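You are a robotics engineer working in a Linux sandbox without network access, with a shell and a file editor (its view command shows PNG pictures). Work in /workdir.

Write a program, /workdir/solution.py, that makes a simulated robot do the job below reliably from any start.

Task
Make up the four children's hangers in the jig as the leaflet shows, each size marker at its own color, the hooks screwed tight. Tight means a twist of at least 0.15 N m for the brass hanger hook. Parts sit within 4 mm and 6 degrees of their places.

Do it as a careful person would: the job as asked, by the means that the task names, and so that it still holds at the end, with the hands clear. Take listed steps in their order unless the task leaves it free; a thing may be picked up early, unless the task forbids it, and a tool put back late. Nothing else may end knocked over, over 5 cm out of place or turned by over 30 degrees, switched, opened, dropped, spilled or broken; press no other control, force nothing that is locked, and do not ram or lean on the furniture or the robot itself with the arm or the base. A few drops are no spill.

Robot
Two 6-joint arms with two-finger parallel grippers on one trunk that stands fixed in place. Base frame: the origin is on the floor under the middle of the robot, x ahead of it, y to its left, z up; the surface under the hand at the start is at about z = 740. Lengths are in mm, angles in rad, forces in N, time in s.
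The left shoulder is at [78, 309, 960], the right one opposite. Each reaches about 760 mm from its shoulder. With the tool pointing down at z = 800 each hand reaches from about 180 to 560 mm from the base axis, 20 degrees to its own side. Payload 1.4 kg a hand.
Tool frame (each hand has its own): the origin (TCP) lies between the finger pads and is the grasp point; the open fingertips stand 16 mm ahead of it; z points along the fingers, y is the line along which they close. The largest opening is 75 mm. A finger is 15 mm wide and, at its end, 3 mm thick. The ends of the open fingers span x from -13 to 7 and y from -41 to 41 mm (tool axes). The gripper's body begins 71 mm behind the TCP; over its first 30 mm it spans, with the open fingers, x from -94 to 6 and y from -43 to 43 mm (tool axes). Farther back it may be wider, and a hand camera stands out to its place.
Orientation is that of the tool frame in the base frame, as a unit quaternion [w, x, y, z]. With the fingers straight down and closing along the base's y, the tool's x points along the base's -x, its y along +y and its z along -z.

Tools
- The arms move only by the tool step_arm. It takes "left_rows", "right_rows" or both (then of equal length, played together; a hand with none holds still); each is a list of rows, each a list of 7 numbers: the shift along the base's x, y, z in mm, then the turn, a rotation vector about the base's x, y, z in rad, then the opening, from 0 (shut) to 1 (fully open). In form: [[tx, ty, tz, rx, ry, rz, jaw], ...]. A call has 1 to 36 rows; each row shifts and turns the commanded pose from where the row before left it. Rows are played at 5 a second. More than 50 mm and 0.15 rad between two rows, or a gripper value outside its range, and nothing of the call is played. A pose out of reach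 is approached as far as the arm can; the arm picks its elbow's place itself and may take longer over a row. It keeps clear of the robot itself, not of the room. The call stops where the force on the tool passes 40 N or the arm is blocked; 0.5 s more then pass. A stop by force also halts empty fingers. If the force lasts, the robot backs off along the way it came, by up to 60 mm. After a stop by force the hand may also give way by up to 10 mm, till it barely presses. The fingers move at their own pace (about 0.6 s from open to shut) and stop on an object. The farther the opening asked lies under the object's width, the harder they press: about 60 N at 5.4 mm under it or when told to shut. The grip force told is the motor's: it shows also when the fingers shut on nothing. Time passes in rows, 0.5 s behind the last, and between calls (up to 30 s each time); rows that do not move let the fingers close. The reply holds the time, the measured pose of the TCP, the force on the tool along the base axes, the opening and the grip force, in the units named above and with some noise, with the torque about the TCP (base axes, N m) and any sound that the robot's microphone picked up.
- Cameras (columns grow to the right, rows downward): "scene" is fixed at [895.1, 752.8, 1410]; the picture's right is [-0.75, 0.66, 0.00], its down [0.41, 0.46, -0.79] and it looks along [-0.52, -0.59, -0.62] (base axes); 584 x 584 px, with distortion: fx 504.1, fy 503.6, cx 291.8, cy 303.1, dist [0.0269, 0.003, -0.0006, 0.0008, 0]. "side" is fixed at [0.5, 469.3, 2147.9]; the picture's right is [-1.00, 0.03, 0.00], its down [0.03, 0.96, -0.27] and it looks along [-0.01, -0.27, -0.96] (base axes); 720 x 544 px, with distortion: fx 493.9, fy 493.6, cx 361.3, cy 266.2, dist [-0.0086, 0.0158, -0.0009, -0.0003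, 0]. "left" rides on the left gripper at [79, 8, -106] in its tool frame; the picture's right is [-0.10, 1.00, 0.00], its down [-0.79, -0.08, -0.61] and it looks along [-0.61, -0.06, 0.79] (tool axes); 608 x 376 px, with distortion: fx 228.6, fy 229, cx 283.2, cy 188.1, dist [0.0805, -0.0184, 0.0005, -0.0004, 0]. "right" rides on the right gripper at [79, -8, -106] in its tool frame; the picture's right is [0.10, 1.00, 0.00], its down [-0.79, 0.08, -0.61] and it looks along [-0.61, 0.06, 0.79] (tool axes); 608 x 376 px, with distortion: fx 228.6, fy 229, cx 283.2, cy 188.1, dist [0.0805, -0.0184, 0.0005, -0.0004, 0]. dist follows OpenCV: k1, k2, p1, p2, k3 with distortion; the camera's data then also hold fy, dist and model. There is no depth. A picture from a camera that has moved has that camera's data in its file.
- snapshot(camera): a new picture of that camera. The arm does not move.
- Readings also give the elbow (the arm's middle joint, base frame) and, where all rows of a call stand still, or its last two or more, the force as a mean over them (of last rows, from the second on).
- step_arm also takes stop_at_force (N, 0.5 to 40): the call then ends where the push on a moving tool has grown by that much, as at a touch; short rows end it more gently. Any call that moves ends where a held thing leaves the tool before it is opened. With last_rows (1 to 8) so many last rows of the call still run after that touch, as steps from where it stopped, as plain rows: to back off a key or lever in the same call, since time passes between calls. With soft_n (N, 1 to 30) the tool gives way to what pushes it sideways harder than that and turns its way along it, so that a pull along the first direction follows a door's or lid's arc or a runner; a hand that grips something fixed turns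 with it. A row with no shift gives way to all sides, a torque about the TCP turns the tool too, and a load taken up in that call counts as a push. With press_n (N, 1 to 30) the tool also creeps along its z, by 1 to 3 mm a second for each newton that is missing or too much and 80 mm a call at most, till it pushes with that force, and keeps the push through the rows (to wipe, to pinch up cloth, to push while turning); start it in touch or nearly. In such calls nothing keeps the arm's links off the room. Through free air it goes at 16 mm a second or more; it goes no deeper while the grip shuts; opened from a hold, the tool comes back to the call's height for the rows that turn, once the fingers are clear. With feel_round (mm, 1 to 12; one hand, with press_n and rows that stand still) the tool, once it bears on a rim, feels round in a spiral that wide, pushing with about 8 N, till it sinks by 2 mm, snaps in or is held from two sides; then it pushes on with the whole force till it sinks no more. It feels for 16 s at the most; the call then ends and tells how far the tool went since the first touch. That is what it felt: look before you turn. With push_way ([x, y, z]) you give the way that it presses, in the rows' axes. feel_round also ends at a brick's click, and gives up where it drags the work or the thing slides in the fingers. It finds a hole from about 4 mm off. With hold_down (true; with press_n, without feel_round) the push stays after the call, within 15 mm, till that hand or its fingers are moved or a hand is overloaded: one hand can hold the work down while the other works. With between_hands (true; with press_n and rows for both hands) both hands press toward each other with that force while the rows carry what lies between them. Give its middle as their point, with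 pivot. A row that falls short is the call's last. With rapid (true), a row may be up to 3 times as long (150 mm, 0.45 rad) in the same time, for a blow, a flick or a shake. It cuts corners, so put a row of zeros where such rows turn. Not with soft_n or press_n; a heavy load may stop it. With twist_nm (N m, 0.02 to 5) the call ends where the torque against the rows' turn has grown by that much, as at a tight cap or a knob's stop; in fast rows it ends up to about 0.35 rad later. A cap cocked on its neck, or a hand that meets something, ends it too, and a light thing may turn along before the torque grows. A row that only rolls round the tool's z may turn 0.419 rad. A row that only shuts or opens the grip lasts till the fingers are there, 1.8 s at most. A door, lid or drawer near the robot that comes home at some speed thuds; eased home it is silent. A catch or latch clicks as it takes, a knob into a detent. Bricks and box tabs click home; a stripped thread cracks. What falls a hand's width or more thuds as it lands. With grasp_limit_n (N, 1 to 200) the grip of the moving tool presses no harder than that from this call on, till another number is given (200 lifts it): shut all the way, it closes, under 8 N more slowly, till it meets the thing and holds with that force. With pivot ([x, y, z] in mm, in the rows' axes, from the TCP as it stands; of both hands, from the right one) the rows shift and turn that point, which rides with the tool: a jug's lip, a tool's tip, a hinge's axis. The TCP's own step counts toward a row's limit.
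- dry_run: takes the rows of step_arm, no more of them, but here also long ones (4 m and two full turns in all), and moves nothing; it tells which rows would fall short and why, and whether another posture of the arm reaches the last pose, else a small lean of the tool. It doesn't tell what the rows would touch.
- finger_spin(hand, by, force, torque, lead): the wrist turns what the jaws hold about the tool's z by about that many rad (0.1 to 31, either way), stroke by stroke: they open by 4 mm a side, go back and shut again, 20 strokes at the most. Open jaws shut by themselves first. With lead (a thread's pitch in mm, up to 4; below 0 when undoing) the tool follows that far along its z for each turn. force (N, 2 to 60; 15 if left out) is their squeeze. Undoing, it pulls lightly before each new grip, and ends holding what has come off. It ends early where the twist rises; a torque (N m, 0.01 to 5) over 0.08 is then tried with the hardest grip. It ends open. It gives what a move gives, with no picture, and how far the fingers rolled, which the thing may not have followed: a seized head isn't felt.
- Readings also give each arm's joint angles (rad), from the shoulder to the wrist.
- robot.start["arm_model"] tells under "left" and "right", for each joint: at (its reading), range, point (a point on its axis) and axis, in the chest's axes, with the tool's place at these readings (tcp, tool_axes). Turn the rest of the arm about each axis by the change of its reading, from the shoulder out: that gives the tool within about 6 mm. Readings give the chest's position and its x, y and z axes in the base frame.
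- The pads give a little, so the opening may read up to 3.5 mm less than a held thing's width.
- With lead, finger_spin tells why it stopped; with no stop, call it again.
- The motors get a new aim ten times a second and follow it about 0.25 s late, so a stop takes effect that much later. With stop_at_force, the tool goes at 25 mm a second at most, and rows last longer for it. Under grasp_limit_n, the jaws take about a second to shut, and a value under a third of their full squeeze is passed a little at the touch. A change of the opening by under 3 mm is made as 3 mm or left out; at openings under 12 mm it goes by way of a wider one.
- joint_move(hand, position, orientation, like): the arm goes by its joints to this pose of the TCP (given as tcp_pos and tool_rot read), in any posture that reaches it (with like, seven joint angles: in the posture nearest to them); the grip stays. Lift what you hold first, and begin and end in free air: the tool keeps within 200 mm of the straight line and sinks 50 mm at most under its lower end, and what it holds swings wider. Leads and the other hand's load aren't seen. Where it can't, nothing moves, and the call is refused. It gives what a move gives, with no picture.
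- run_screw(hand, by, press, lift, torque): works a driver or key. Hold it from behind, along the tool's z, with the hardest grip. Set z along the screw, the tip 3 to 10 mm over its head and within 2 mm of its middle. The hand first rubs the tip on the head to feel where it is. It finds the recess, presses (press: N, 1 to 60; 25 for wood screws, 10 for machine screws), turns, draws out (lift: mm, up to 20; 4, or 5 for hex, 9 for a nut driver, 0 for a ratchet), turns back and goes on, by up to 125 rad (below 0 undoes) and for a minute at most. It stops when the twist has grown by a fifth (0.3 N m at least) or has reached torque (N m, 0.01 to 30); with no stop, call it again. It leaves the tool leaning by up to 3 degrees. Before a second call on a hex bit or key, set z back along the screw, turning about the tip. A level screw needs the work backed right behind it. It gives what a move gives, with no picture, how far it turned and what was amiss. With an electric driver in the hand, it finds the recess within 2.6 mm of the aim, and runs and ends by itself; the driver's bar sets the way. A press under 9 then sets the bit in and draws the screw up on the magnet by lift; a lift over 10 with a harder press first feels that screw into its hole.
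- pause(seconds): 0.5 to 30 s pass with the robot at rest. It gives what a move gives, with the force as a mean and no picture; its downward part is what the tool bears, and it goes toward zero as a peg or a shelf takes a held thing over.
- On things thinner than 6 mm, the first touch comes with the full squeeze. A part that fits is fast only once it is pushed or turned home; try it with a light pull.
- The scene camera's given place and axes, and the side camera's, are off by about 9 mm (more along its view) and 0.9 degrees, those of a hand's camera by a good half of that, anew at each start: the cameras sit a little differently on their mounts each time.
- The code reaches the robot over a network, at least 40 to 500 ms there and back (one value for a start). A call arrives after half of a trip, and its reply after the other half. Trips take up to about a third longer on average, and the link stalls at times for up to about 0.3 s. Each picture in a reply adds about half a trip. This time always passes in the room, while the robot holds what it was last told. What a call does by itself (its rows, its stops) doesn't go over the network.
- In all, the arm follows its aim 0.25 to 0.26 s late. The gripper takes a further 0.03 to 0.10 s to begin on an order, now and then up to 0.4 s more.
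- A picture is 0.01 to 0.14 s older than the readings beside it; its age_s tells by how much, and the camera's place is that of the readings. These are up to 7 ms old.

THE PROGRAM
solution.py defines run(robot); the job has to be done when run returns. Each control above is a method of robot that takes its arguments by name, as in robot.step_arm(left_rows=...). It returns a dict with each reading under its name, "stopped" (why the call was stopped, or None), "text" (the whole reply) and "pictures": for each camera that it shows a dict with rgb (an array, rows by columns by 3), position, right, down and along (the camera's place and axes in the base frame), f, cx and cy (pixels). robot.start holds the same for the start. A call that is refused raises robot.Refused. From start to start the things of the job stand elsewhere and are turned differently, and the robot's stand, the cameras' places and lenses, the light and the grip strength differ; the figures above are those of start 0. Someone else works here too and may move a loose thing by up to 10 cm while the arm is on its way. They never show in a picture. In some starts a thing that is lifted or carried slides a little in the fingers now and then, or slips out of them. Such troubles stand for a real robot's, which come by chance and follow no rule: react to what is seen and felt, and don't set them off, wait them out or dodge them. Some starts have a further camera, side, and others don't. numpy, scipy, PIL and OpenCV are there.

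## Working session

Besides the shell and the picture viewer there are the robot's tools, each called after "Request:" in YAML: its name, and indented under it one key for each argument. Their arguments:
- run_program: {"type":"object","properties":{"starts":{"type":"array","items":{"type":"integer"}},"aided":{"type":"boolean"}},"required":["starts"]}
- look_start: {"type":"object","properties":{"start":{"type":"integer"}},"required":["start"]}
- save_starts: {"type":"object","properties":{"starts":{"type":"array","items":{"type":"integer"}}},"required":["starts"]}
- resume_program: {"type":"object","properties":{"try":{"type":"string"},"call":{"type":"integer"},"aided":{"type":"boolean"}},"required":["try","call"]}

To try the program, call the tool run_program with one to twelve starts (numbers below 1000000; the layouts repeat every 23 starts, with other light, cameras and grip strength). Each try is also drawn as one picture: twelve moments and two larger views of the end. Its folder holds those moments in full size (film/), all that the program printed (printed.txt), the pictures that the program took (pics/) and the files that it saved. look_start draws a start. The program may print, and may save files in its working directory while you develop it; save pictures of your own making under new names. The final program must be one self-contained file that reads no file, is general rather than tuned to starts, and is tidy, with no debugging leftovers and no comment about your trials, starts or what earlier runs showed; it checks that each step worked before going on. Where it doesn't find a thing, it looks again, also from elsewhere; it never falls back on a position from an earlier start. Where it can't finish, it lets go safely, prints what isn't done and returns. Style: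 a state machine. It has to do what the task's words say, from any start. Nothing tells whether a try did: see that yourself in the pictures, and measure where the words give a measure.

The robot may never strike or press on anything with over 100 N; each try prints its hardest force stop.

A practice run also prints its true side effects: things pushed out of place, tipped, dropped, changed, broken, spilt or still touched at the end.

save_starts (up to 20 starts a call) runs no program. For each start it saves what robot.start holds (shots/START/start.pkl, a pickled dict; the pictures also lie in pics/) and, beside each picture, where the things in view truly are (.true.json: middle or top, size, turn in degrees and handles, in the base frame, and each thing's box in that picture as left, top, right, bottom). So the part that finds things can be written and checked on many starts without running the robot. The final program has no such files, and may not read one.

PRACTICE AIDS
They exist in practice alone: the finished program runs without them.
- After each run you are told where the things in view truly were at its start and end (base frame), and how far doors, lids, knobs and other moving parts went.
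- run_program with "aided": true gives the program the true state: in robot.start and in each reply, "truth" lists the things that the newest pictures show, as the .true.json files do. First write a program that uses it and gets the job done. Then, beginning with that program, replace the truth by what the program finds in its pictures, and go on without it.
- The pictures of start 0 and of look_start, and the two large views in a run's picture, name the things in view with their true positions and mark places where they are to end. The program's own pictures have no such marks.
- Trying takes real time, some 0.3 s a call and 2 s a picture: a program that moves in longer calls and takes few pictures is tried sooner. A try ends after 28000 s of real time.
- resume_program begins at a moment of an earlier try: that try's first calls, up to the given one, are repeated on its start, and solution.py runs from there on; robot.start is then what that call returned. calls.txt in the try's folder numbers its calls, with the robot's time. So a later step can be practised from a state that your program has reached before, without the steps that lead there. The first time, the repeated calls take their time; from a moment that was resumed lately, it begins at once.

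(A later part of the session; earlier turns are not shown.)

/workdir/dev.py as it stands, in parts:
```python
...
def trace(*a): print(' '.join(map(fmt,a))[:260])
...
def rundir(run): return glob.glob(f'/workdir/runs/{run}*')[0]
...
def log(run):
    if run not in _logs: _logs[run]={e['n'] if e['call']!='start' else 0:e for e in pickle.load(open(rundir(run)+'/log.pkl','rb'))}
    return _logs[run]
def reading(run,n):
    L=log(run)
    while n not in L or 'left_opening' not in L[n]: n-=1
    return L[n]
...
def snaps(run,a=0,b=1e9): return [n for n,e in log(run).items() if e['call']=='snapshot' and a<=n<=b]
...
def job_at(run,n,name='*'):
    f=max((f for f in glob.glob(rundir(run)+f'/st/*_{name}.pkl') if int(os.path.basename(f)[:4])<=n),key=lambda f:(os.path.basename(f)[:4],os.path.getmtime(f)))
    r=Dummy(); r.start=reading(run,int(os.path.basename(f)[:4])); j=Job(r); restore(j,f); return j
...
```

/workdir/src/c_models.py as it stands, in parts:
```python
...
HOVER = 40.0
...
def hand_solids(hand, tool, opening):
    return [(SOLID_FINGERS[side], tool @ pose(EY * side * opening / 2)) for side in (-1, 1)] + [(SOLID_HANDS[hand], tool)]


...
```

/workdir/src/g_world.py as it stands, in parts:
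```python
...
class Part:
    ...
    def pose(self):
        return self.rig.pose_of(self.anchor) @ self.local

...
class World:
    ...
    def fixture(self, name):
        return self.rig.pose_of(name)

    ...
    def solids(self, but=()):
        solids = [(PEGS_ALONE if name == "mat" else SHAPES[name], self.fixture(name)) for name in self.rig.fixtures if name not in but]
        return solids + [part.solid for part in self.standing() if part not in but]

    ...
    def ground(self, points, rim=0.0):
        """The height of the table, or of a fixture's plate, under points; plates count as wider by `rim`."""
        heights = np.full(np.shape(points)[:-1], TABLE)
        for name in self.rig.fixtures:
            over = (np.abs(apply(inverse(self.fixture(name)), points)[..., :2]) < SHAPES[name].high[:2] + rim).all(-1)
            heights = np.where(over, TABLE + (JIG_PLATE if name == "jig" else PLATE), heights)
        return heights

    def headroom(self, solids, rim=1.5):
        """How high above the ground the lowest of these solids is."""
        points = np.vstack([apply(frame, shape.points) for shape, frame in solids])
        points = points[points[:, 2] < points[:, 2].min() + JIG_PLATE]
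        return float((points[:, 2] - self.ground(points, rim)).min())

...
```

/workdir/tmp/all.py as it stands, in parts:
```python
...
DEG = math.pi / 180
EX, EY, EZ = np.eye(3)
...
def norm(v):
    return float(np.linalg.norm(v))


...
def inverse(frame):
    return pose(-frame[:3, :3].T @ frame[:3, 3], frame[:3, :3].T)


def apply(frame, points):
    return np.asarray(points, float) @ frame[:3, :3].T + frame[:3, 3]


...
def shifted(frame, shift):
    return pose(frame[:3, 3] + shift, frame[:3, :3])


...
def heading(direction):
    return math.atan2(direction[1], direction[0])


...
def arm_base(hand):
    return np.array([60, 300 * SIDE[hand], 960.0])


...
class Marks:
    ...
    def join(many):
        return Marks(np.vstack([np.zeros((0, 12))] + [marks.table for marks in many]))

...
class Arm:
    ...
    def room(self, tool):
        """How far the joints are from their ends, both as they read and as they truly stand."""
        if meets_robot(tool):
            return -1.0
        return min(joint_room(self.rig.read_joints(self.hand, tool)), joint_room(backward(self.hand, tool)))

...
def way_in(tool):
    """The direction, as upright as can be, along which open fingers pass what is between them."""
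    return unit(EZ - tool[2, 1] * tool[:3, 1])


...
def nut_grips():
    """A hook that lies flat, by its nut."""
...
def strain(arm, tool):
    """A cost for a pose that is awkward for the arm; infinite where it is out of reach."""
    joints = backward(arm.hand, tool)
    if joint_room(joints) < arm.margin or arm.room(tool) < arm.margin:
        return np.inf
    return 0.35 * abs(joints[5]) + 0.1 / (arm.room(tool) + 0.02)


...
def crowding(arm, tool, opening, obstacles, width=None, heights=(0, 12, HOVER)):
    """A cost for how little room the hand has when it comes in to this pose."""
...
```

```bash
cd /workdir && cut -c1-200 runs/020_start18/trace.txt | grep -v 'STATE choose\|  stock' | awk '/== hook/{f=1} f' | head -90
```

```text
 599 == hook 0 1
 599 STATE fetch 1082 cpu 59
 603 pick left hook [469.6 58.8 785.2] 0 1.30 [ 0.1 0. -1. ] 26.00
 606   again hook 0.75 [ 0. -0.1 -0. ] {jig:0.60 mat:0.56}
 613   grasp hook [-0.8 0. 0.2] 3.10 [0.5 0.1 0.3]
 615   load hook 3.10 ((0.82 [ 0.2 -0.6 0. 0.9 0.1 0.1]) (0.84 [-0.1 -0.7 1. 1.2 0.6 -0.8])) 2
 615 STATE mount 1107 cpu 60
 617   load hook 3.10 ((0.78 [ 0. -0.1 -0.1 -0.1 0.4 0. ]) (0.81 [ 0.4 -0. -0.5 -0.2 1.7 0.2])) 2
 617   hanger 0 0.79 moved [ 0.5 -0.2 0. ] off [-0.7 -0. -0.2 -0.1 -0.3 0.1]
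 623   hop [0 0] 1.96 [-0. -0. -1.9] [ 2.9 -1.4 6.3]
 625   lift test 7.81 0.45 0.62
 628 STATE screw 1129 cpu 60
 635   stroke 0 -77 -10 0.05 [-0. 0. 0.] [ 2. -0.9 5.1] [ 0.2 0.1 -0.1]
 643   stroke 1 93 -180 -0.01 [-0. -0. 0.1] [ 0.9 -0.2 0.5] [ 2.9 0.3 -1.9]
 649   stroke 2 93 -180 0.11 [-0. -0. 0.1] [ 3.6 -1.1 2.4] [ 3.5 1.5 -1.4]
 655   stroke 3 93 -180 -0.21 [ 0. -0.1 0.1] [-3.8 0.5 -0.1] [3. 1.2 0. ]
 661   stroke 4 93 -180 0.04 [-0. 0. 0.1] [2.2 0. 1.8] [ 3.4 1. -0.1]
 669   stroke 5 93 -180 0.00 [-0. 0. 0.] [ 0.9 -0.1 2.5] [ 3.1 0.6 -0.6]
 676   stroke 6 92 -180 0.13 [-0.1 0. 0. ] [ 3.5 -1.5 1.8] [ 2.6 1.3 -0.9]
 684   stroke 7 93 -180 0.01 [ 0. -0. 0.1] [ 1.8 -0.7 3.2] [ 3.5 0.6 -0.9]
 692   stroke 8 93 -180 0.07 [ 0. -0. 0.1] [ 3. -1.2 2.1] [ 3.5 1.1 -0.5]
 700   stroke 9 93 -180 0.11 [-0.1 0.1 0.1] [ 4.3 -0.3 4.2] [ 3.4 0.4 -0.1]
 707   stroke 10 92 -180 -0.06 [ 0. -0. 0.1] [-0.3 0.2 -0.2] [3.3 1.3 0.2]
 714   stroke 11 93 -180 0.11 [-0. -0. 0.] [ 3. -1.4 0.8] [ 2.9 1.4 -0.9]
 722   stopped left stopped in row 7 (left hand): the torque grew by the amount asked; the commanded pose is now the measured one
 724    twist -0.10 [0. 0. 0.1] [-0.3 -0.9 -1.5]
 726    twist -0.13 [-0. 0. 0.2] [-2.2 0.6 -0.7]
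 728    twist -0.17 [-0. 0. 0.2] [-3.1 -0.1 -0.1]
 730    twist -0.38 [0.1 0. 0.3] [ 3.4 -0.7 2.7]
 732    twist -0.20 [ 0. -0. 0.3] [-3.3 1.1 0.3]
 734    twist -0.26 [0.1 0. 0.3] [-2.9 0.3 0.1]
 736    twist -0.36 [0. 0. 0.3] [2.4 0. 2.3]
 738    twist -0.41 [ 0.1 -0. 0.3] [ 1.5 -1.3 1.3]
 740    twist -0.39 [ 0. -0. 0.4] [ 2.1 -0.2 0.8]
 742    twist -0.47 [0. 0. 0.4] [ 2.9 -0.7 3.8]
 742   stroke 12 93 -71 -0.47 [0. 0. 0.4] [ 2.9 -0.7 3.8] [-0.8 -0.5 -1.1]
 745 STATE check 1380 cpu 61
 751   on stud hook 0.82 [ 0.8 -0.1 -0.9]
 751   hanger 0 0.76 moved [ 1.1 -0.1 -0.3] off [ 0.4 -0.2 -0.5 -0.1 0.2 -0.3]
 751   on stud hook 0.83 [-0.1 0.1 -0.6]
 751 == hook 1 1
 751 STATE fetch 1394 cpu 63
 755 pick left hook [474.8 -7.3 785.1] 1 2.50 [ 0.2 0. -1. ] 26.00
 757   again hook 0.80 [ 0.4 -0.1 -0. ] {jig:0.59 mat:0.62}
 765   grasp hook [0.7 1. 0.2] 3.10 [-0.4 0.6 0.5]
 767   load hook 3.10 ((0.73 [-1.1 1.4 -0.1 -0.6 0.4 0.6]) (0.74 [-2.2 1.5 2.5 -0.4 -1.1 1.4])) 2
 767 STATE mount 1421 cpu 64
 769   load hook 3.10 ((0.70 [-0.4 0.5 -0. -0.5 -0. 0.5]) (0.71 [-0.6 0.8 -0.8 -0.5 -1.9 1.2])) 2
 769   hanger 1 0.89 moved [ 0.2 -0.4 -0. ] off [ 1.1 -0.9 -0.4 0.7 0.5 0.3]
 773   hop [0 0] 2.45 [ 1.3 -0.7 -2.4] [ 1.2 -0.9 2.8]
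 775   lift test 8.80 0.39 0.76
 778 STATE screw 1443 cpu 65
 786   stroke 0 -70 -17 -0.11 [-0.1 -0.1 0.1] [-0.1 -1.1 2.5] [-0.4 0.4 -1.4]
 794   stroke 1 92 -179 0.06 [-0. 0. 0.1] [ 2.8 -1.1 4.4] [-0.4 2.8 -0.7]
 802   stroke 2 93 -181 -0.00 [-0. 0. 0.1] [ 1.2 -0.6 1.2] [-1.2 2.6 -1. ]
 810   stroke 3 92 -180 0.07 [-0.1 0. 0.1] [ 3.2 -0.4 4.5] [-1.3 2.2 -0.3]
 818   stroke 4 92 -180 0.09 [-0. 0. 0.1] [ 4.4 -0.1 0.1] [-0.4 2.2 -0.7]
 824   stroke 5 93 -180 0.02 [-0. -0. 0.1] [ 1.5 -0.9 1.5] [-0.3 2.3 -0.3]
 830   stroke 6 93 -180 0.10 [0. 0.1 0.1] [4.2 0. 2.1] [-1.1 3.2 0.3]
 838   stroke 7 93 -180 -0.18 [ 0. -0. 0.1] [-2.7 0.3 0.9] [-0.8 1.9 -2.1]
 846   stroke 8 93 -180 0.09 [0.1 0.1 0.1] [ 3.9 -1. 4. ] [-0.5 3.3 -0.2]
 854   stroke 9 93 -180 -0.05 [-0. -0. 0.1] [0. 0. 0.] [-1.5 2.1 -1. ]
 862   stroke 10 92 -180 -0.13 [-0.1 0. 0. ] [-2.7 0.5 1.1] [-0.5 2.8 -1.4]
 869   stroke 11 93 -180 -0.18 [-0. -0.1 0.1] [-2.4 0.1 0. ] [-1.3 1.9 -0.4]
 877   stopped left stopped in row 7 (left hand): the torque grew by the amount asked; the commanded pose is now the measured one
 879    twist 0.03 [ 0. -0. 0.] [-2.2 0.4 0. ]
 881    twist -0.16 [ 0. -0. 0.2] [-2.4 0.3 0.3]
 883    twist -0.18 [-0. 0.1 0.3] [-2.4 1. 0.6]
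 885    twist -0.39 [-0. 0.1 0.3] [ 2.4 -1.1 3.9]
 887    twist -0.28 [0. 0.1 0.3] [-2.7 -0.6 -0.3]
 889    twist -0.38 [0. 0.1 0.3] [2.4 0.2 2.6]
 891    twist -0.41 [0. 0.1 0.4] [1.8 0.3 1.9]
 893    twist -0.31 [0. 0. 0.4] [-2. 0.7 -0.2]
 895    twist -0.53 [0. 0. 0.4] [ 2.1 -1.3 2.3]
 895   stroke 12 93 -64 -0.53 [0. 0. 0.4] [ 2.1 -1.3 2.3] [-3.6 -1.2 0.7]
 898 STATE check 1698 cpu 66
 904   on stud hook 0.56 [-0. 0.4 -0.6]
 904   hanger 1 0.74 moved [-0.4 0.7 0.1] off [ 0.8 -0.1 -0.3 -0.1 0.3 -0.5]
 904   on stud hook 0.71 [ 0. 0.2 -0.4]
 904 == hook 3 1
 904 STATE fetch 1710 cpu 69
 908 pick left hook [479.3 -73.2 786. ] 0 5.00 [ 0.5 0. -0.9] 26.00
 911   again hook 0.85 [ 0.3 -0.3 0. ] {jig:0.66 mat:0.56}
 918   grasp hook [1.1 1.4 0.6] 3.10 [ 3.3 -3.2 0.9]
 920   load hook 3.10 ((0.86 [-2.6 -0.3 0.2 0.8 -0.7 0.3]) (0.91 [-2.2 -0.3 -2.4 0.9 0.3 0.4])) 2
 920 STATE mount 1747 cpu 70
 922   load hook 3.10 ((0.81 [-0.1 0.2 -0.1 -0.2 0.1 0.3]) (0.87 [ 0.2 0.3 -1. -0.2 1.5 0.4])) 2
 922   hanger 3 0.85 moved [-0.4 -0.3 -0. ] off [ 0.4 -1.5 -0.3 1. 0.2 -0. ]
 928   hop [0 0] 3.56 [ 0.3 0.9 -3.6] [ 0.8 -0.1 3.5]
 930   lift test 7.41 0.15 0.77
```

```bash
cd /workdir && for r in 020_start18 020_start4 020_start2; do echo $r; cut -c1-190 runs/$r/trace.txt | grep -v 'STATE\|  stock' | grep -B5 'SETBACK\|SOUND' ; done
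```

```text
020_start18
 306   hanger 1 0.82 moved [ 0.8 0.7 -0.1] off [ 0.8 0.5 -0.3 -0.2 0.3 -0.1]
 306   on stud ring 0.83 [ 0. 0.1 -0. ]
 306 == ring 3 1
 310 pick left ring [ 335. -147.1 752.6] 0 0.00 [ 0. 0. -1.] 52.00
 313   again ring 0.03 [-0.7 -0.2 -0. ] {mat:0.84}
 313 SETBACK the ring is not where it was (pick look_again)
020_start4
 223 == body 3 1
 227 pick left body [522.2 522.8 795. ] 1 2.00 [ 0.3 0. -1. ] 28.00
 230   again body 0.76 [ 0.3 -0.2 0. ] {rack:1.00}
 239   grasp body [-1.2 0.8 -3.1] 10.30 [-2.6 -1. 0.4]
 241   load body 10.30 ((0.81 [ 1. 0.3 -0.3 -0.5 1. -0.2]) (0.55 [ 0.9 -0.8 2.6 0.5 -0.2 -0.9])) 2
 241 SETBACK the body cannot be brought to its place as it is held (seat_body hold_over)
 243 set down body [346.6 -54.7 802.5] [ 0.3 -0.1 -1. ] 1
 245   load body 10.30 ((0.97 [-0. 0.2 0. -0.1 -0. 0. ]) (0.96 [-0.1 0.3 0.5 -0.2 -0.2 0. ])) 2
 253 SOUND heard: thud
 254 SOUND heard: thud, thud
--
1331   hanger 1 0.83 moved [0.5 0.1 0. ] off [ 1.8 1.3 0.9 -0.9 0.8 0.1]
1331   on stud yellow 0.86 [-0. 0.4 -0.6]
1331 == pink 0 1
1336 pick left pink [ 421.9 -181.2 756.1] 0 2.80 [ 0.2 -0.4 -0.9] 36.80
1340   again pink 0.00 [0. 0. 0.] {mat:0.73}
1340 SETBACK the pink is not where it was (pick look_again)
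--
1595   found hook 0.62 [737.2 24.5 788.3] 24
1595 pick right hook [ 615.8 -157.1 750.5] 101 10.70 [ 0.3 0.3 -0.9] 19.00
1598   again hook 0.55 [-0.2 -0.8 -0.1] {jig:0.58 rack:0.95 mat:0.70}
1608   grasp hook [ 0.2 0.5 -0.5] 2.90 [2.4 0.5 4.2]
1609 set down hook [ 319.3 -116.9 755.9] [ 0.4 -0.3 -0.9] 101
1610 SETBACK no free way for the right hand (set_down travel)
1610 SETBACK a pose is out of reach (free_hands back_off line as_read)
1610 SETBACK a pose is out of reach (free_hands back_off line as_read)
1612 == hook 1 2
1612 pick right hook [ 592.6 -271.8 753.1] 94 1.40 [ 0.4 -0.1 -0.9] 27.00
1613 SETBACK no free way for the right hand (pick travel)
020_start2
 205 == body 3 1
 209 pick left body [429.8 456.4 795. ] 0 0.00 [ 0. 0. -1.] 28.00
 212   again body 0.80 [ 0.2 -0.4 0. ] {jig:0.64 rack:0.99}
 218   grasp body [0.4 0.4 0.2] 10.50 [-2. -0.9 0.6]
 220   load body 10.50 ((0.59 [-0.2 0.1 -0.1 -0.2 -0.1 -0.4]) (1.00 [-0.4 1.1 -4.8 -1.1 1.2 -0.2])) 2
 220 SETBACK the body cannot be brought to its place as it is held (seat_body hold_over)
--
 464 set down ring [315.1 -48.1 756.4] [ 0.3 0.2 -0.9] 0
 466   load ring 33.60 ((0.99 [-0. 0. 0. 0.1 -0.1 -0. ]) (1.00 [-0.5 0.1 0.6 0.5 -0.4 -0.2])) 2
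 474 == ring 2 2
 479 pick left ring [321. -43.5 744.6] 0 0.00 [ 0. 0. -1.] 52.00
 482   again ring 0.01 [ 0.6 -0.9 0. ] {mat:1.00}
 482 SETBACK the ring is not where it was (pick look_again)
--
1407 pick right hook [ 565.5 -149.1 743. ] 95 9.60 [ 0.3 0. -1. ] 19.00
1410   again hook 0.75 [ 0.2 -0. 0.1] {mat:0.77}
1418   grasp hook [-0.6 -0.1 -2.1] 3.30 [-4. -2.5 1.5]
1419 set down hook [318.3 3.9 757.4] [ 0.3 -0. -1. ] 95
1420   stopped left stopped in row 4 (right hand): the held thing left the tool; the commanded pose is now the measured one
1420 SETBACK the left hand was stopped on its way (set_down make_way park travel)
1421 SETBACK the hook slipped out of the fingers (free_hands back_off line follow send)
```

```bash
cd /workdir && cat > tmp/a4.py <<'E'
from dev import *
np.set_printoptions(precision=2)
for run in ('020_start18','020_start2','020_start4'):
    L=log(run); T=open(rundir(run)+'/trace.txt').read().split('\n')
    def tool(n):
        e=reading(run,n); w,x,y,z=e['left_tool_rot']; return pose(e['left_tcp_pos'],Rotation.from_quat([x,y,z,w]).as_matrix())
    def yaw(n): return heading(tool(n)[:3,1])/DEG
    def hooks(n): 
        return [(t['centre'],t['yaw']) for t in L[n].get('truth',[]) if 'hook' in t['name'] and t['centre'][2]>860 and norm(np.array(t['centre'][:2])-tool(n)[:2,3])<40]
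    free=[];tw=[]
    for l in T:
        p=l.split()
        if len(p)<2 or not p[0].isdigit(): continue
        n=int(p[0])
        if p[1]=='lift': n0=n; print(run,'latch',round(yaw(n),1),hooks(n),p[3:]); free=[];tw=[]
        if p[1]=='stopped' and 'torque' in l: tw.append((round(yaw(n),1),L[n]['left_moment'][2]))
        if p[1]=='twist': tw.append((round(yaw(n),1),L[n]['left_moment'][2]))
        if p[1]=='stroke' : free.append(L[n]['left_moment'][2])
        if p[1:3]==['STATE','check'] and tw: print('   free',free[:-1]); print('   ',' '.join('%.0f:%.2f'%t for t in tw)); print('   end',next((hooks(m) for m in snaps(run,n,n+8) if hooks(m)),None)); tw=[]
E
python3 -c "exec(open('tmp/a4.py').read())"
```

```text
020_start18 latch 127.6 [([460.0, 174.0, 896.0], 36.0)] ['7.81', '0.45', '0.62']
   free [0.04, 0.06, 0.06, 0.05, 0.05, 0.03, 0.04, 0.08, 0.07, 0.06, 0.05, 0.04]
    118:-0.18 117:0.08 116:0.20 113:0.22 110:0.30 108:0.30 106:0.32 104:0.34 101:0.35 99:0.37 96:0.43
   end [([462.0, 174.0, 883.0], 6.0)]
020_start18 latch 143.4 [([456.0, 238.0, 897.0], 51.0)] ['8.80', '0.39', '0.76']
   free [0.13, 0.07, 0.06, 0.07, 0.1, 0.05, 0.07, 0.07, 0.06, 0.06, 0.01, 0.09]
    130:-0.12 129:0.04 128:0.24 125:0.28 123:0.29 120:0.32 118:0.34 116:0.39 114:0.38 111:0.44
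   end [([456.0, 240.0, 883.0], 21.0)]
020_start18 latch 157.4 [([443.0, 370.0, 895.0], 66.0)] ['7.41', '0.15', '0.77']
   free [0.07, 0.03, 0.04, 0.08, 0.05, 0.07, 0.07, 0.05, 0.08, 0.0, 0.05, 0.07]
    148:0.02 147:0.15 145:0.25 143:0.25
   end [([443.0, 371.0, 883.0], 52.0)]
020_start18 latch 157.2 [] ['9.19', '0.81', '0.17']
020_start18 latch 157.1 [] ['8.90', '0.79', '0.18']
020_start18 latch 157.3 [] ['8.49', '0.81', '0.18']
020_start18 latch 157.1 [] ['9.41', '0.82', '0.18']
020_start18 latch 157.4 [] ['8.12', '0.27', '0.64']
   free [0.06, 0.0, 0.04, 0.06, 0.04, 0.05, 0.03, 0.04, 0.02, 0.01, 0.08, 0.03]
    146:-0.12 144:0.04 143:0.20 141:0.24 138:0.30 136:0.32 134:0.36 131:0.38 129:0.36 127:0.44 124:0.43 122:0.46 120:0.48
   end [([462.0, 174.0, 883.0], 7.0), ([456.0, 239.0, 883.0], 21.0)]
020_start2 latch 133.6 [([441.0, 167.0, 898.0], -135.0)] ['8.90', '0.91', '0.30']
020_start2 latch 133.4 [([440.0, 165.0, 899.0], -135.0)] ['9.79', '0.92', '0.29']
020_start2 latch 133.1 [([443.0, 166.0, 899.0], -136.0)] ['9.90', '0.90', '0.30']
020_start2 latch 132.9 [([441.0, 164.0, 899.0], -136.0)] ['10.21', '0.93', '0.33']
020_start2 latch 133.0 [([439.0, 162.0, 898.0], -135.0)] ['9.41', '0.93', '0.31']
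020_start2 latch 133.1 [([444.0, 167.0, 897.0], -136.0)] ['8.70', '0.16', '0.73']
   free [0.03, 0.02, 0.07, 0.06, 0.03, 0.07, 0.02, 0.08, 0.0, 0.06, 0.02, 0.05]
    122:-0.07 120:0.07 119:0.22 116:0.26 114:0.27 112:0.29 109:0.27 107:0.35 104:0.37 102:0.38
   end [([443.0, 165.0, 883.0], -164.0)]
020_start2 latch 132.0 [([376.0, 167.0, 896.0], -136.0)] ['8.60', '0.26', '0.88']
   free [0.05, 0.04, 0.06, 0.04, 0.07, 0.04, 0.06, 0.06, 0.06, 0.06, 0.1, 0.03]
    123:-0.05 121:0.10 119:0.27 117:0.23 114:0.26 112:0.29 110:0.32 108:0.38 105:0.38 103:0.43 100:0.45
   end [([378.0, 168.0, 882.0], -167.0)]
020_start2 latch 117.9 [] ['8.81', '0.65', '0.22']
020_start2 latch 117.8 [] ['8.20', '0.63', '0.23']
020_start2 latch 117.8 [] ['8.81', '0.72', '0.26']
020_start2 latch 117.5 [] ['7.70', '0.65', '0.77']
   free [0.05, -0.01, 0.02, 0.05, 0.07, 0.06, 0.08, 0.04, 0.05, 0.09, 0.06, 0.03]
    107:-0.04 105:0.10 104:0.22 102:0.22 99:0.27 97:0.34
   end None
020_start2 latch 117.2 [([244.0, 166.0, 896.0], 29.0)] ['9.19', '0.84', '0.13']
020_start2 latch 117.4 [([242.0, 166.0, 896.0], 29.0)] ['8.91', '0.83', '0.14']
020_start2 latch 117.7 [([247.0, 167.0, 895.0], 29.0)] ['9.00', '0.13', '0.87']
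   free [0.01, 0.04, 0.03, 0.07, 0.04, 0.0, 0.05, 0.05, 0.04, 0.05, 0.07, 0.05]
    106:-0.03 105:0.12 103:0.23 101:0.20 99:0.27 96:0.29 94:0.42
   end [([246.0, 169.0, 881.0], 7.0)]
020_start4 latch 131.2 [([401.0, 183.0, 898.0], -137.0)] ['9.83', '0.13', '0.79']
   free [0.05, 0.06, 0.05, 0.06, 0.04, 0.06, 0.05, 0.07, 0.04, 0.02, 0.07, 0.07]
    121:-0.03 119:0.13 117:0.22 115:0.24 112:0.28 110:0.35 108:0.36 105:0.42
   end [([401.0, 183.0, 883.0], -161.0)]
```

```bash
cd /workdir && grep 'jig at\|survey (' runs/020_start2/trace.txt | cut -c1-150; cut -c1-170 runs/020_start2/trace.txt | grep -v 'STATE\|  stock\|stroke\|twist' | awk '$1>1380 && $1<1500' | head -50; python3 - <<'E'
import cv2
im=cv2.imread('/workdir/runs/020_start2/film.png'); cv2.imwrite('/workdir/tmp/o.png',im[600:])
E
```

```text
  72 survey (pink yellow green blue) 251.00 ({jig:0.80 rack:0.98} {jig:1.00 rack:0.97} {jig:0.87 rack:0.94 mat:0.77} {jig:0.79 rack:0.97 mat:0.83} {ji
  72 jig at [460.8 185.8 -10. ] [129.] to ([344. 160. -2.5] [0.4]) edge 251.00
 100 jig at [342.4 160.9 -1.6] [0.4] to None edge 251.00
1384   stopped left stopped in row 7 (left hand): the torque grew by the amount asked; the commanded pose is now the measured one
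1403   on stud hook 0.58 [ 0.1 -0.5 -0.6]
1403   hanger 1 0.67 moved [ 0.4 0.5 -0.3] off [-0.9 0.1 0. 0. -0.1 -0.9]
1403   on stud hook 0.60 [ 0.1 -0.6 -0.3]
1403 == hook 0 1
1407 pick right hook [ 565.5 -149.1 743. ] 95 9.60 [ 0.3 0. -1. ] 19.00
1410   again hook 0.75 [ 0.2 -0. 0.1] {mat:0.77}
1418   grasp hook [-0.6 -0.1 -2.1] 3.30 [-4. -2.5 1.5]
1419 set down hook [318.3 3.9 757.4] [ 0.3 -0. -1. ] 95
1420   stopped left stopped in row 4 (right hand): the held thing left the tool; the commanded pose is now the measured one
1420 SETBACK the left hand was stopped on its way (set_down make_way park travel)
1421 SETBACK the hook slipped out of the fingers (free_hands back_off line follow send)
1423 == hook 0 2
1429   found hook 0.52 [510.9 -98.4 750.7] 99
1429 == hook 0 3
1433 pick right hook [510.5 -98.9 751.9] 98 0.70 [-0.1 0.1 -1. ] 27.00
1436   again hook 0.84 [0.2 0.6 0. ] {jig:0.70 rack:0.77 mat:0.07}
1444   grasp hook [-0. -0.4 0. ] 12.90 [ 1.2 0.7 -0.2]
1446   load hook 12.90 ((1.00 [-0. -0. -0.2 -0. 0.2 -0.1]) (1.00 [ 1.1 -0.5 -1.8 -0.1 0.7 -0.8])) 2
1446 hand over [331.5 -57.7 851.7] [ 0.1 0.9 -0.5] [ 0.4 -0.6 -0.7]
1452   load hook 12.60 ((0.87 [ 0.1 0. -0.2 -0. 0.3 0. ]) (0.89 [ 0.2 -0.1 -0.4 -0.3 0.4 -0.1])) 2
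1452   other hand 1.00 [0.4 0.1 0.1]
1454   grasp hook [-0.4 -0.5 0.6] 3.00 [ 0.4 -0.4 0.5]
1458   other hand 0.48 [-0.8 2.8 0.5]
1458   from the side 0.78 [-1.4 1.2 -1.7 -1.9 -0.8 -0.5]
1461   load hook 3.00 ((0.74 [-0.2 0.7 -0.1 -0.2 0.7 0.6]) (0.86 [ 0.6 1. -2.3 -0.6 2.1 2.8])) 2
1461   hanger 0 0.68 moved [-0.4 0.7 -0. ] off [ 1.5 -0.2 0.2 0.1 0.6 0.4]
1467   hop [0 0] 2.55 [ 0.4 -0.7 -2.5] [ 1.5 -0.1 10. ]
1469   lift test 9.19 0.84 0.13
1475   hop [2. 0.] 2.54 [-2.8 -0.6 -2.5] [ 0. -0.4 9.1]
1477   lift test 8.91 0.83 0.14
1481   hop [-2. 0.] 3.57 [ 1.9 1.4 -3.6] [-0.9 0.3 4.9]
1483   lift test 9.00 0.13 0.87
```

View /workdir/tmp/o.png

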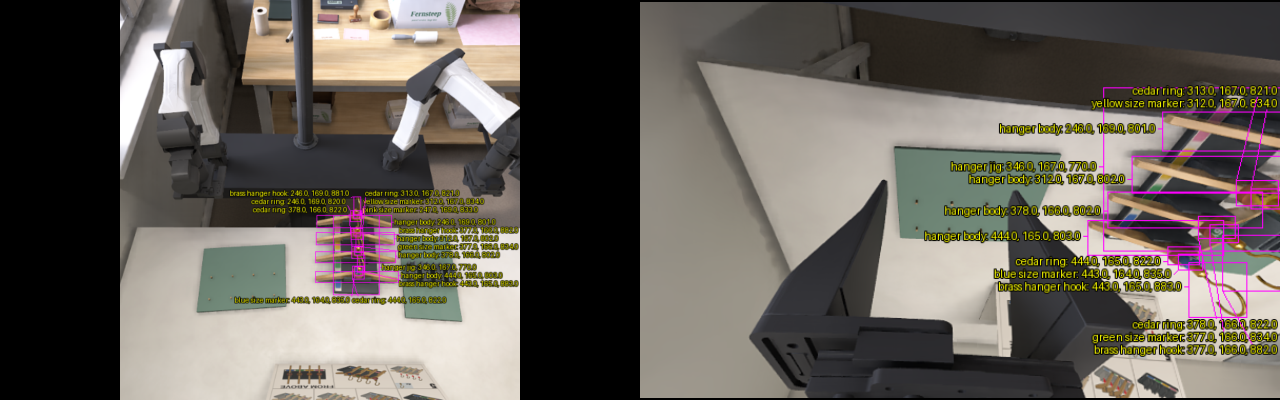

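```bash
cd /workdir && cat > tmp/a5.py <<'E'
from dev import *
for run,n in (('020_start2',1403),('020_start4',1590)):
    j=job_at(run,n,'fetch'); w=j.world; arm=j.right; part=j.part; F=part.pose
    print(run,'nut',apply(F,EZ*8),'loop',apply(F,EZ*57),'mat local',apply(inverse(w.fixture('mat')),apply(F,[EZ*8,EZ*57])),'ground',w.ground(apply(F,EZ*8)),'keep',[(s.high) for s,_ in w.keep_out],'reach',norm((apply(F,EZ*8)-arm_base('right'))[:2]))
    ob=w.keep_out+w.solids([part]); C=collections.Counter()
    for g in nut_grips():
        T=F@g.local
        if T[2,2]>-.6: continue
        if strain(arm,T)==np.inf: C['reach']+=1; continue
        if arm.room(shifted(T,way_in(T)*HOVER))<arm.margin: C['hover']+=1; continue
        if w.headroom(hand_solids('right',T,g.opening))<.3: C['ground']+=1; continue
        if crowding(arm,T,g.opening,ob,g.width)==np.inf: C['crowd']+=1; continue
        C['ok']+=1
    print(C)
E
python3 -c "exec(open('tmp/a5.py').read())"; grep -n 'pick right hook\|hand over\|rake\|set down hook' runs/020_start[24]/trace.txt | cut -c1-150
```

```text
020_start2 nut [ 558.3 -179.7  747. ] loop [ 568.9 -132.   742.8] mat local [[116.7  26.1   7. ]
 [126.7  73.9   2.8]] ground 740.0 keep [array([ 900. , -462.6,  600. ])] reach 512.5968595773687
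Counter({'reach': 270, 'ground': 132, 'hover': 18})
020_start4 nut [312.6 -87.1 747.6] loop [360.9 -80.3 743.5] mat local [[-202.7   60.1    7.6]
 [-154.6   68.7    3.5]] ground 740.0 keep [array([ 900., -390.,  600.])] reach 330.35000848514034
Counter({'reach': 274, 'ground': 72, 'ok': 66, 'hover': 8})
runs/020_start2/trace.txt:122: 326 hand over [418.2 -19.3 852. ] [ 0.3 0.6 -0.8] [ 0.2 -0.7 -0.7]
runs/020_start2/trace.txt:369: 833 pick right hook [551.3 -64.4 748.3] 103 2.10 [ 0.1 0.3 -1. ] 27.00
runs/020_start2/trace.txt:374: 847 hand over [344.7 -68.1 840.3] [-0.4 0.8 -0.5] [ 0.4 -0.8 -0.5]
runs/020_start2/trace.txt:429:1036 pick right hook [ 510.7 -237.7 785.5] 0 0.00 [-0. -0. -1.] 26.00
runs/020_start2/trace.txt:433:1049 set down hook [307.7 -32.3 819.7] [-0. -0. -1.] 0
runs/020_start2/trace.txt:481:1213 pick right hook [ 465.3 -386.5 743.9] 94 4.30 [ 0.6 -0.4 -0.7] 27.00
runs/020_start2/trace.txt:485:1224 set down hook [323.4 -17.7 757.8] [ 0.5 0.5 -0.7] 94
runs/020_start2/trace.txt:491:1236 pick right hook [307.8 -31.8 745.9] 94 0.00 [ 0. 0. -1.] 27.00
runs/020_start2/trace.txt:496:1248 hand over [355.3 11.8 861.4] [-0.2 0.8 -0.6] [ 0.8 -0.2 -0.6]
runs/020_start2/trace.txt:543:1407 pick right hook [ 565.5 -149.1 743. ] 95 9.60 [ 0.3 0. -1. ] 19.00
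runs/020_start2/trace.txt:546:1419 set down hook [318.3 3.9 757.4] [ 0.3 -0. -1. ] 95
runs/020_start2/trace.txt:560:1433 pick right hook [510.5 -98.9 751.9] 98 0.70 [-0.1 0.1 -1. ] 27.00
runs/020_start2/trace.txt:565:1446 hand over [331.5 -57.7 851.7] [ 0.1 0.9 -0.5] [ 0.4 -0.6 -0.7]
runs/020_start4/trace.txt:420:1409 pick right hook [638.7 -49.3 747.3] 88 11.10 [ 0.3 0.5 -0.8] 19.00
runs/020_start4/trace.txt:423:1423 set down hook [371.7 -62.4 765.2] [ 0.5 -0.3 -0.8] 88
runs/020_start4/trace.txt:433:1441 pick right hook [343. -82.6 744.6] 94 0.00 [-0.1 -0. -1. ] 27.00
runs/020_start4/trace.txt:438:1455 hand over [391.7 -34. 838.3] [-0.1 0.7 -0.7] [ 0.3 -0.7 -0.7]
runs/020_start4/trace.txt:482:1595 pick right hook [ 615.8 -157.1 750.5] 101 10.70 [ 0.3 0.3 -0.9] 19.00
runs/020_start4/trace.txt:485:1609 set down hook [ 319.3 -116.9 755.9] [ 0.4 -0.3 -0.9] 101
runs/020_start4/trace.txt:495:1612 pick right hook [ 592.6 -271.8 753.1] 94 1.40 [ 0.4 -0.1 -0.9] 27.00
```

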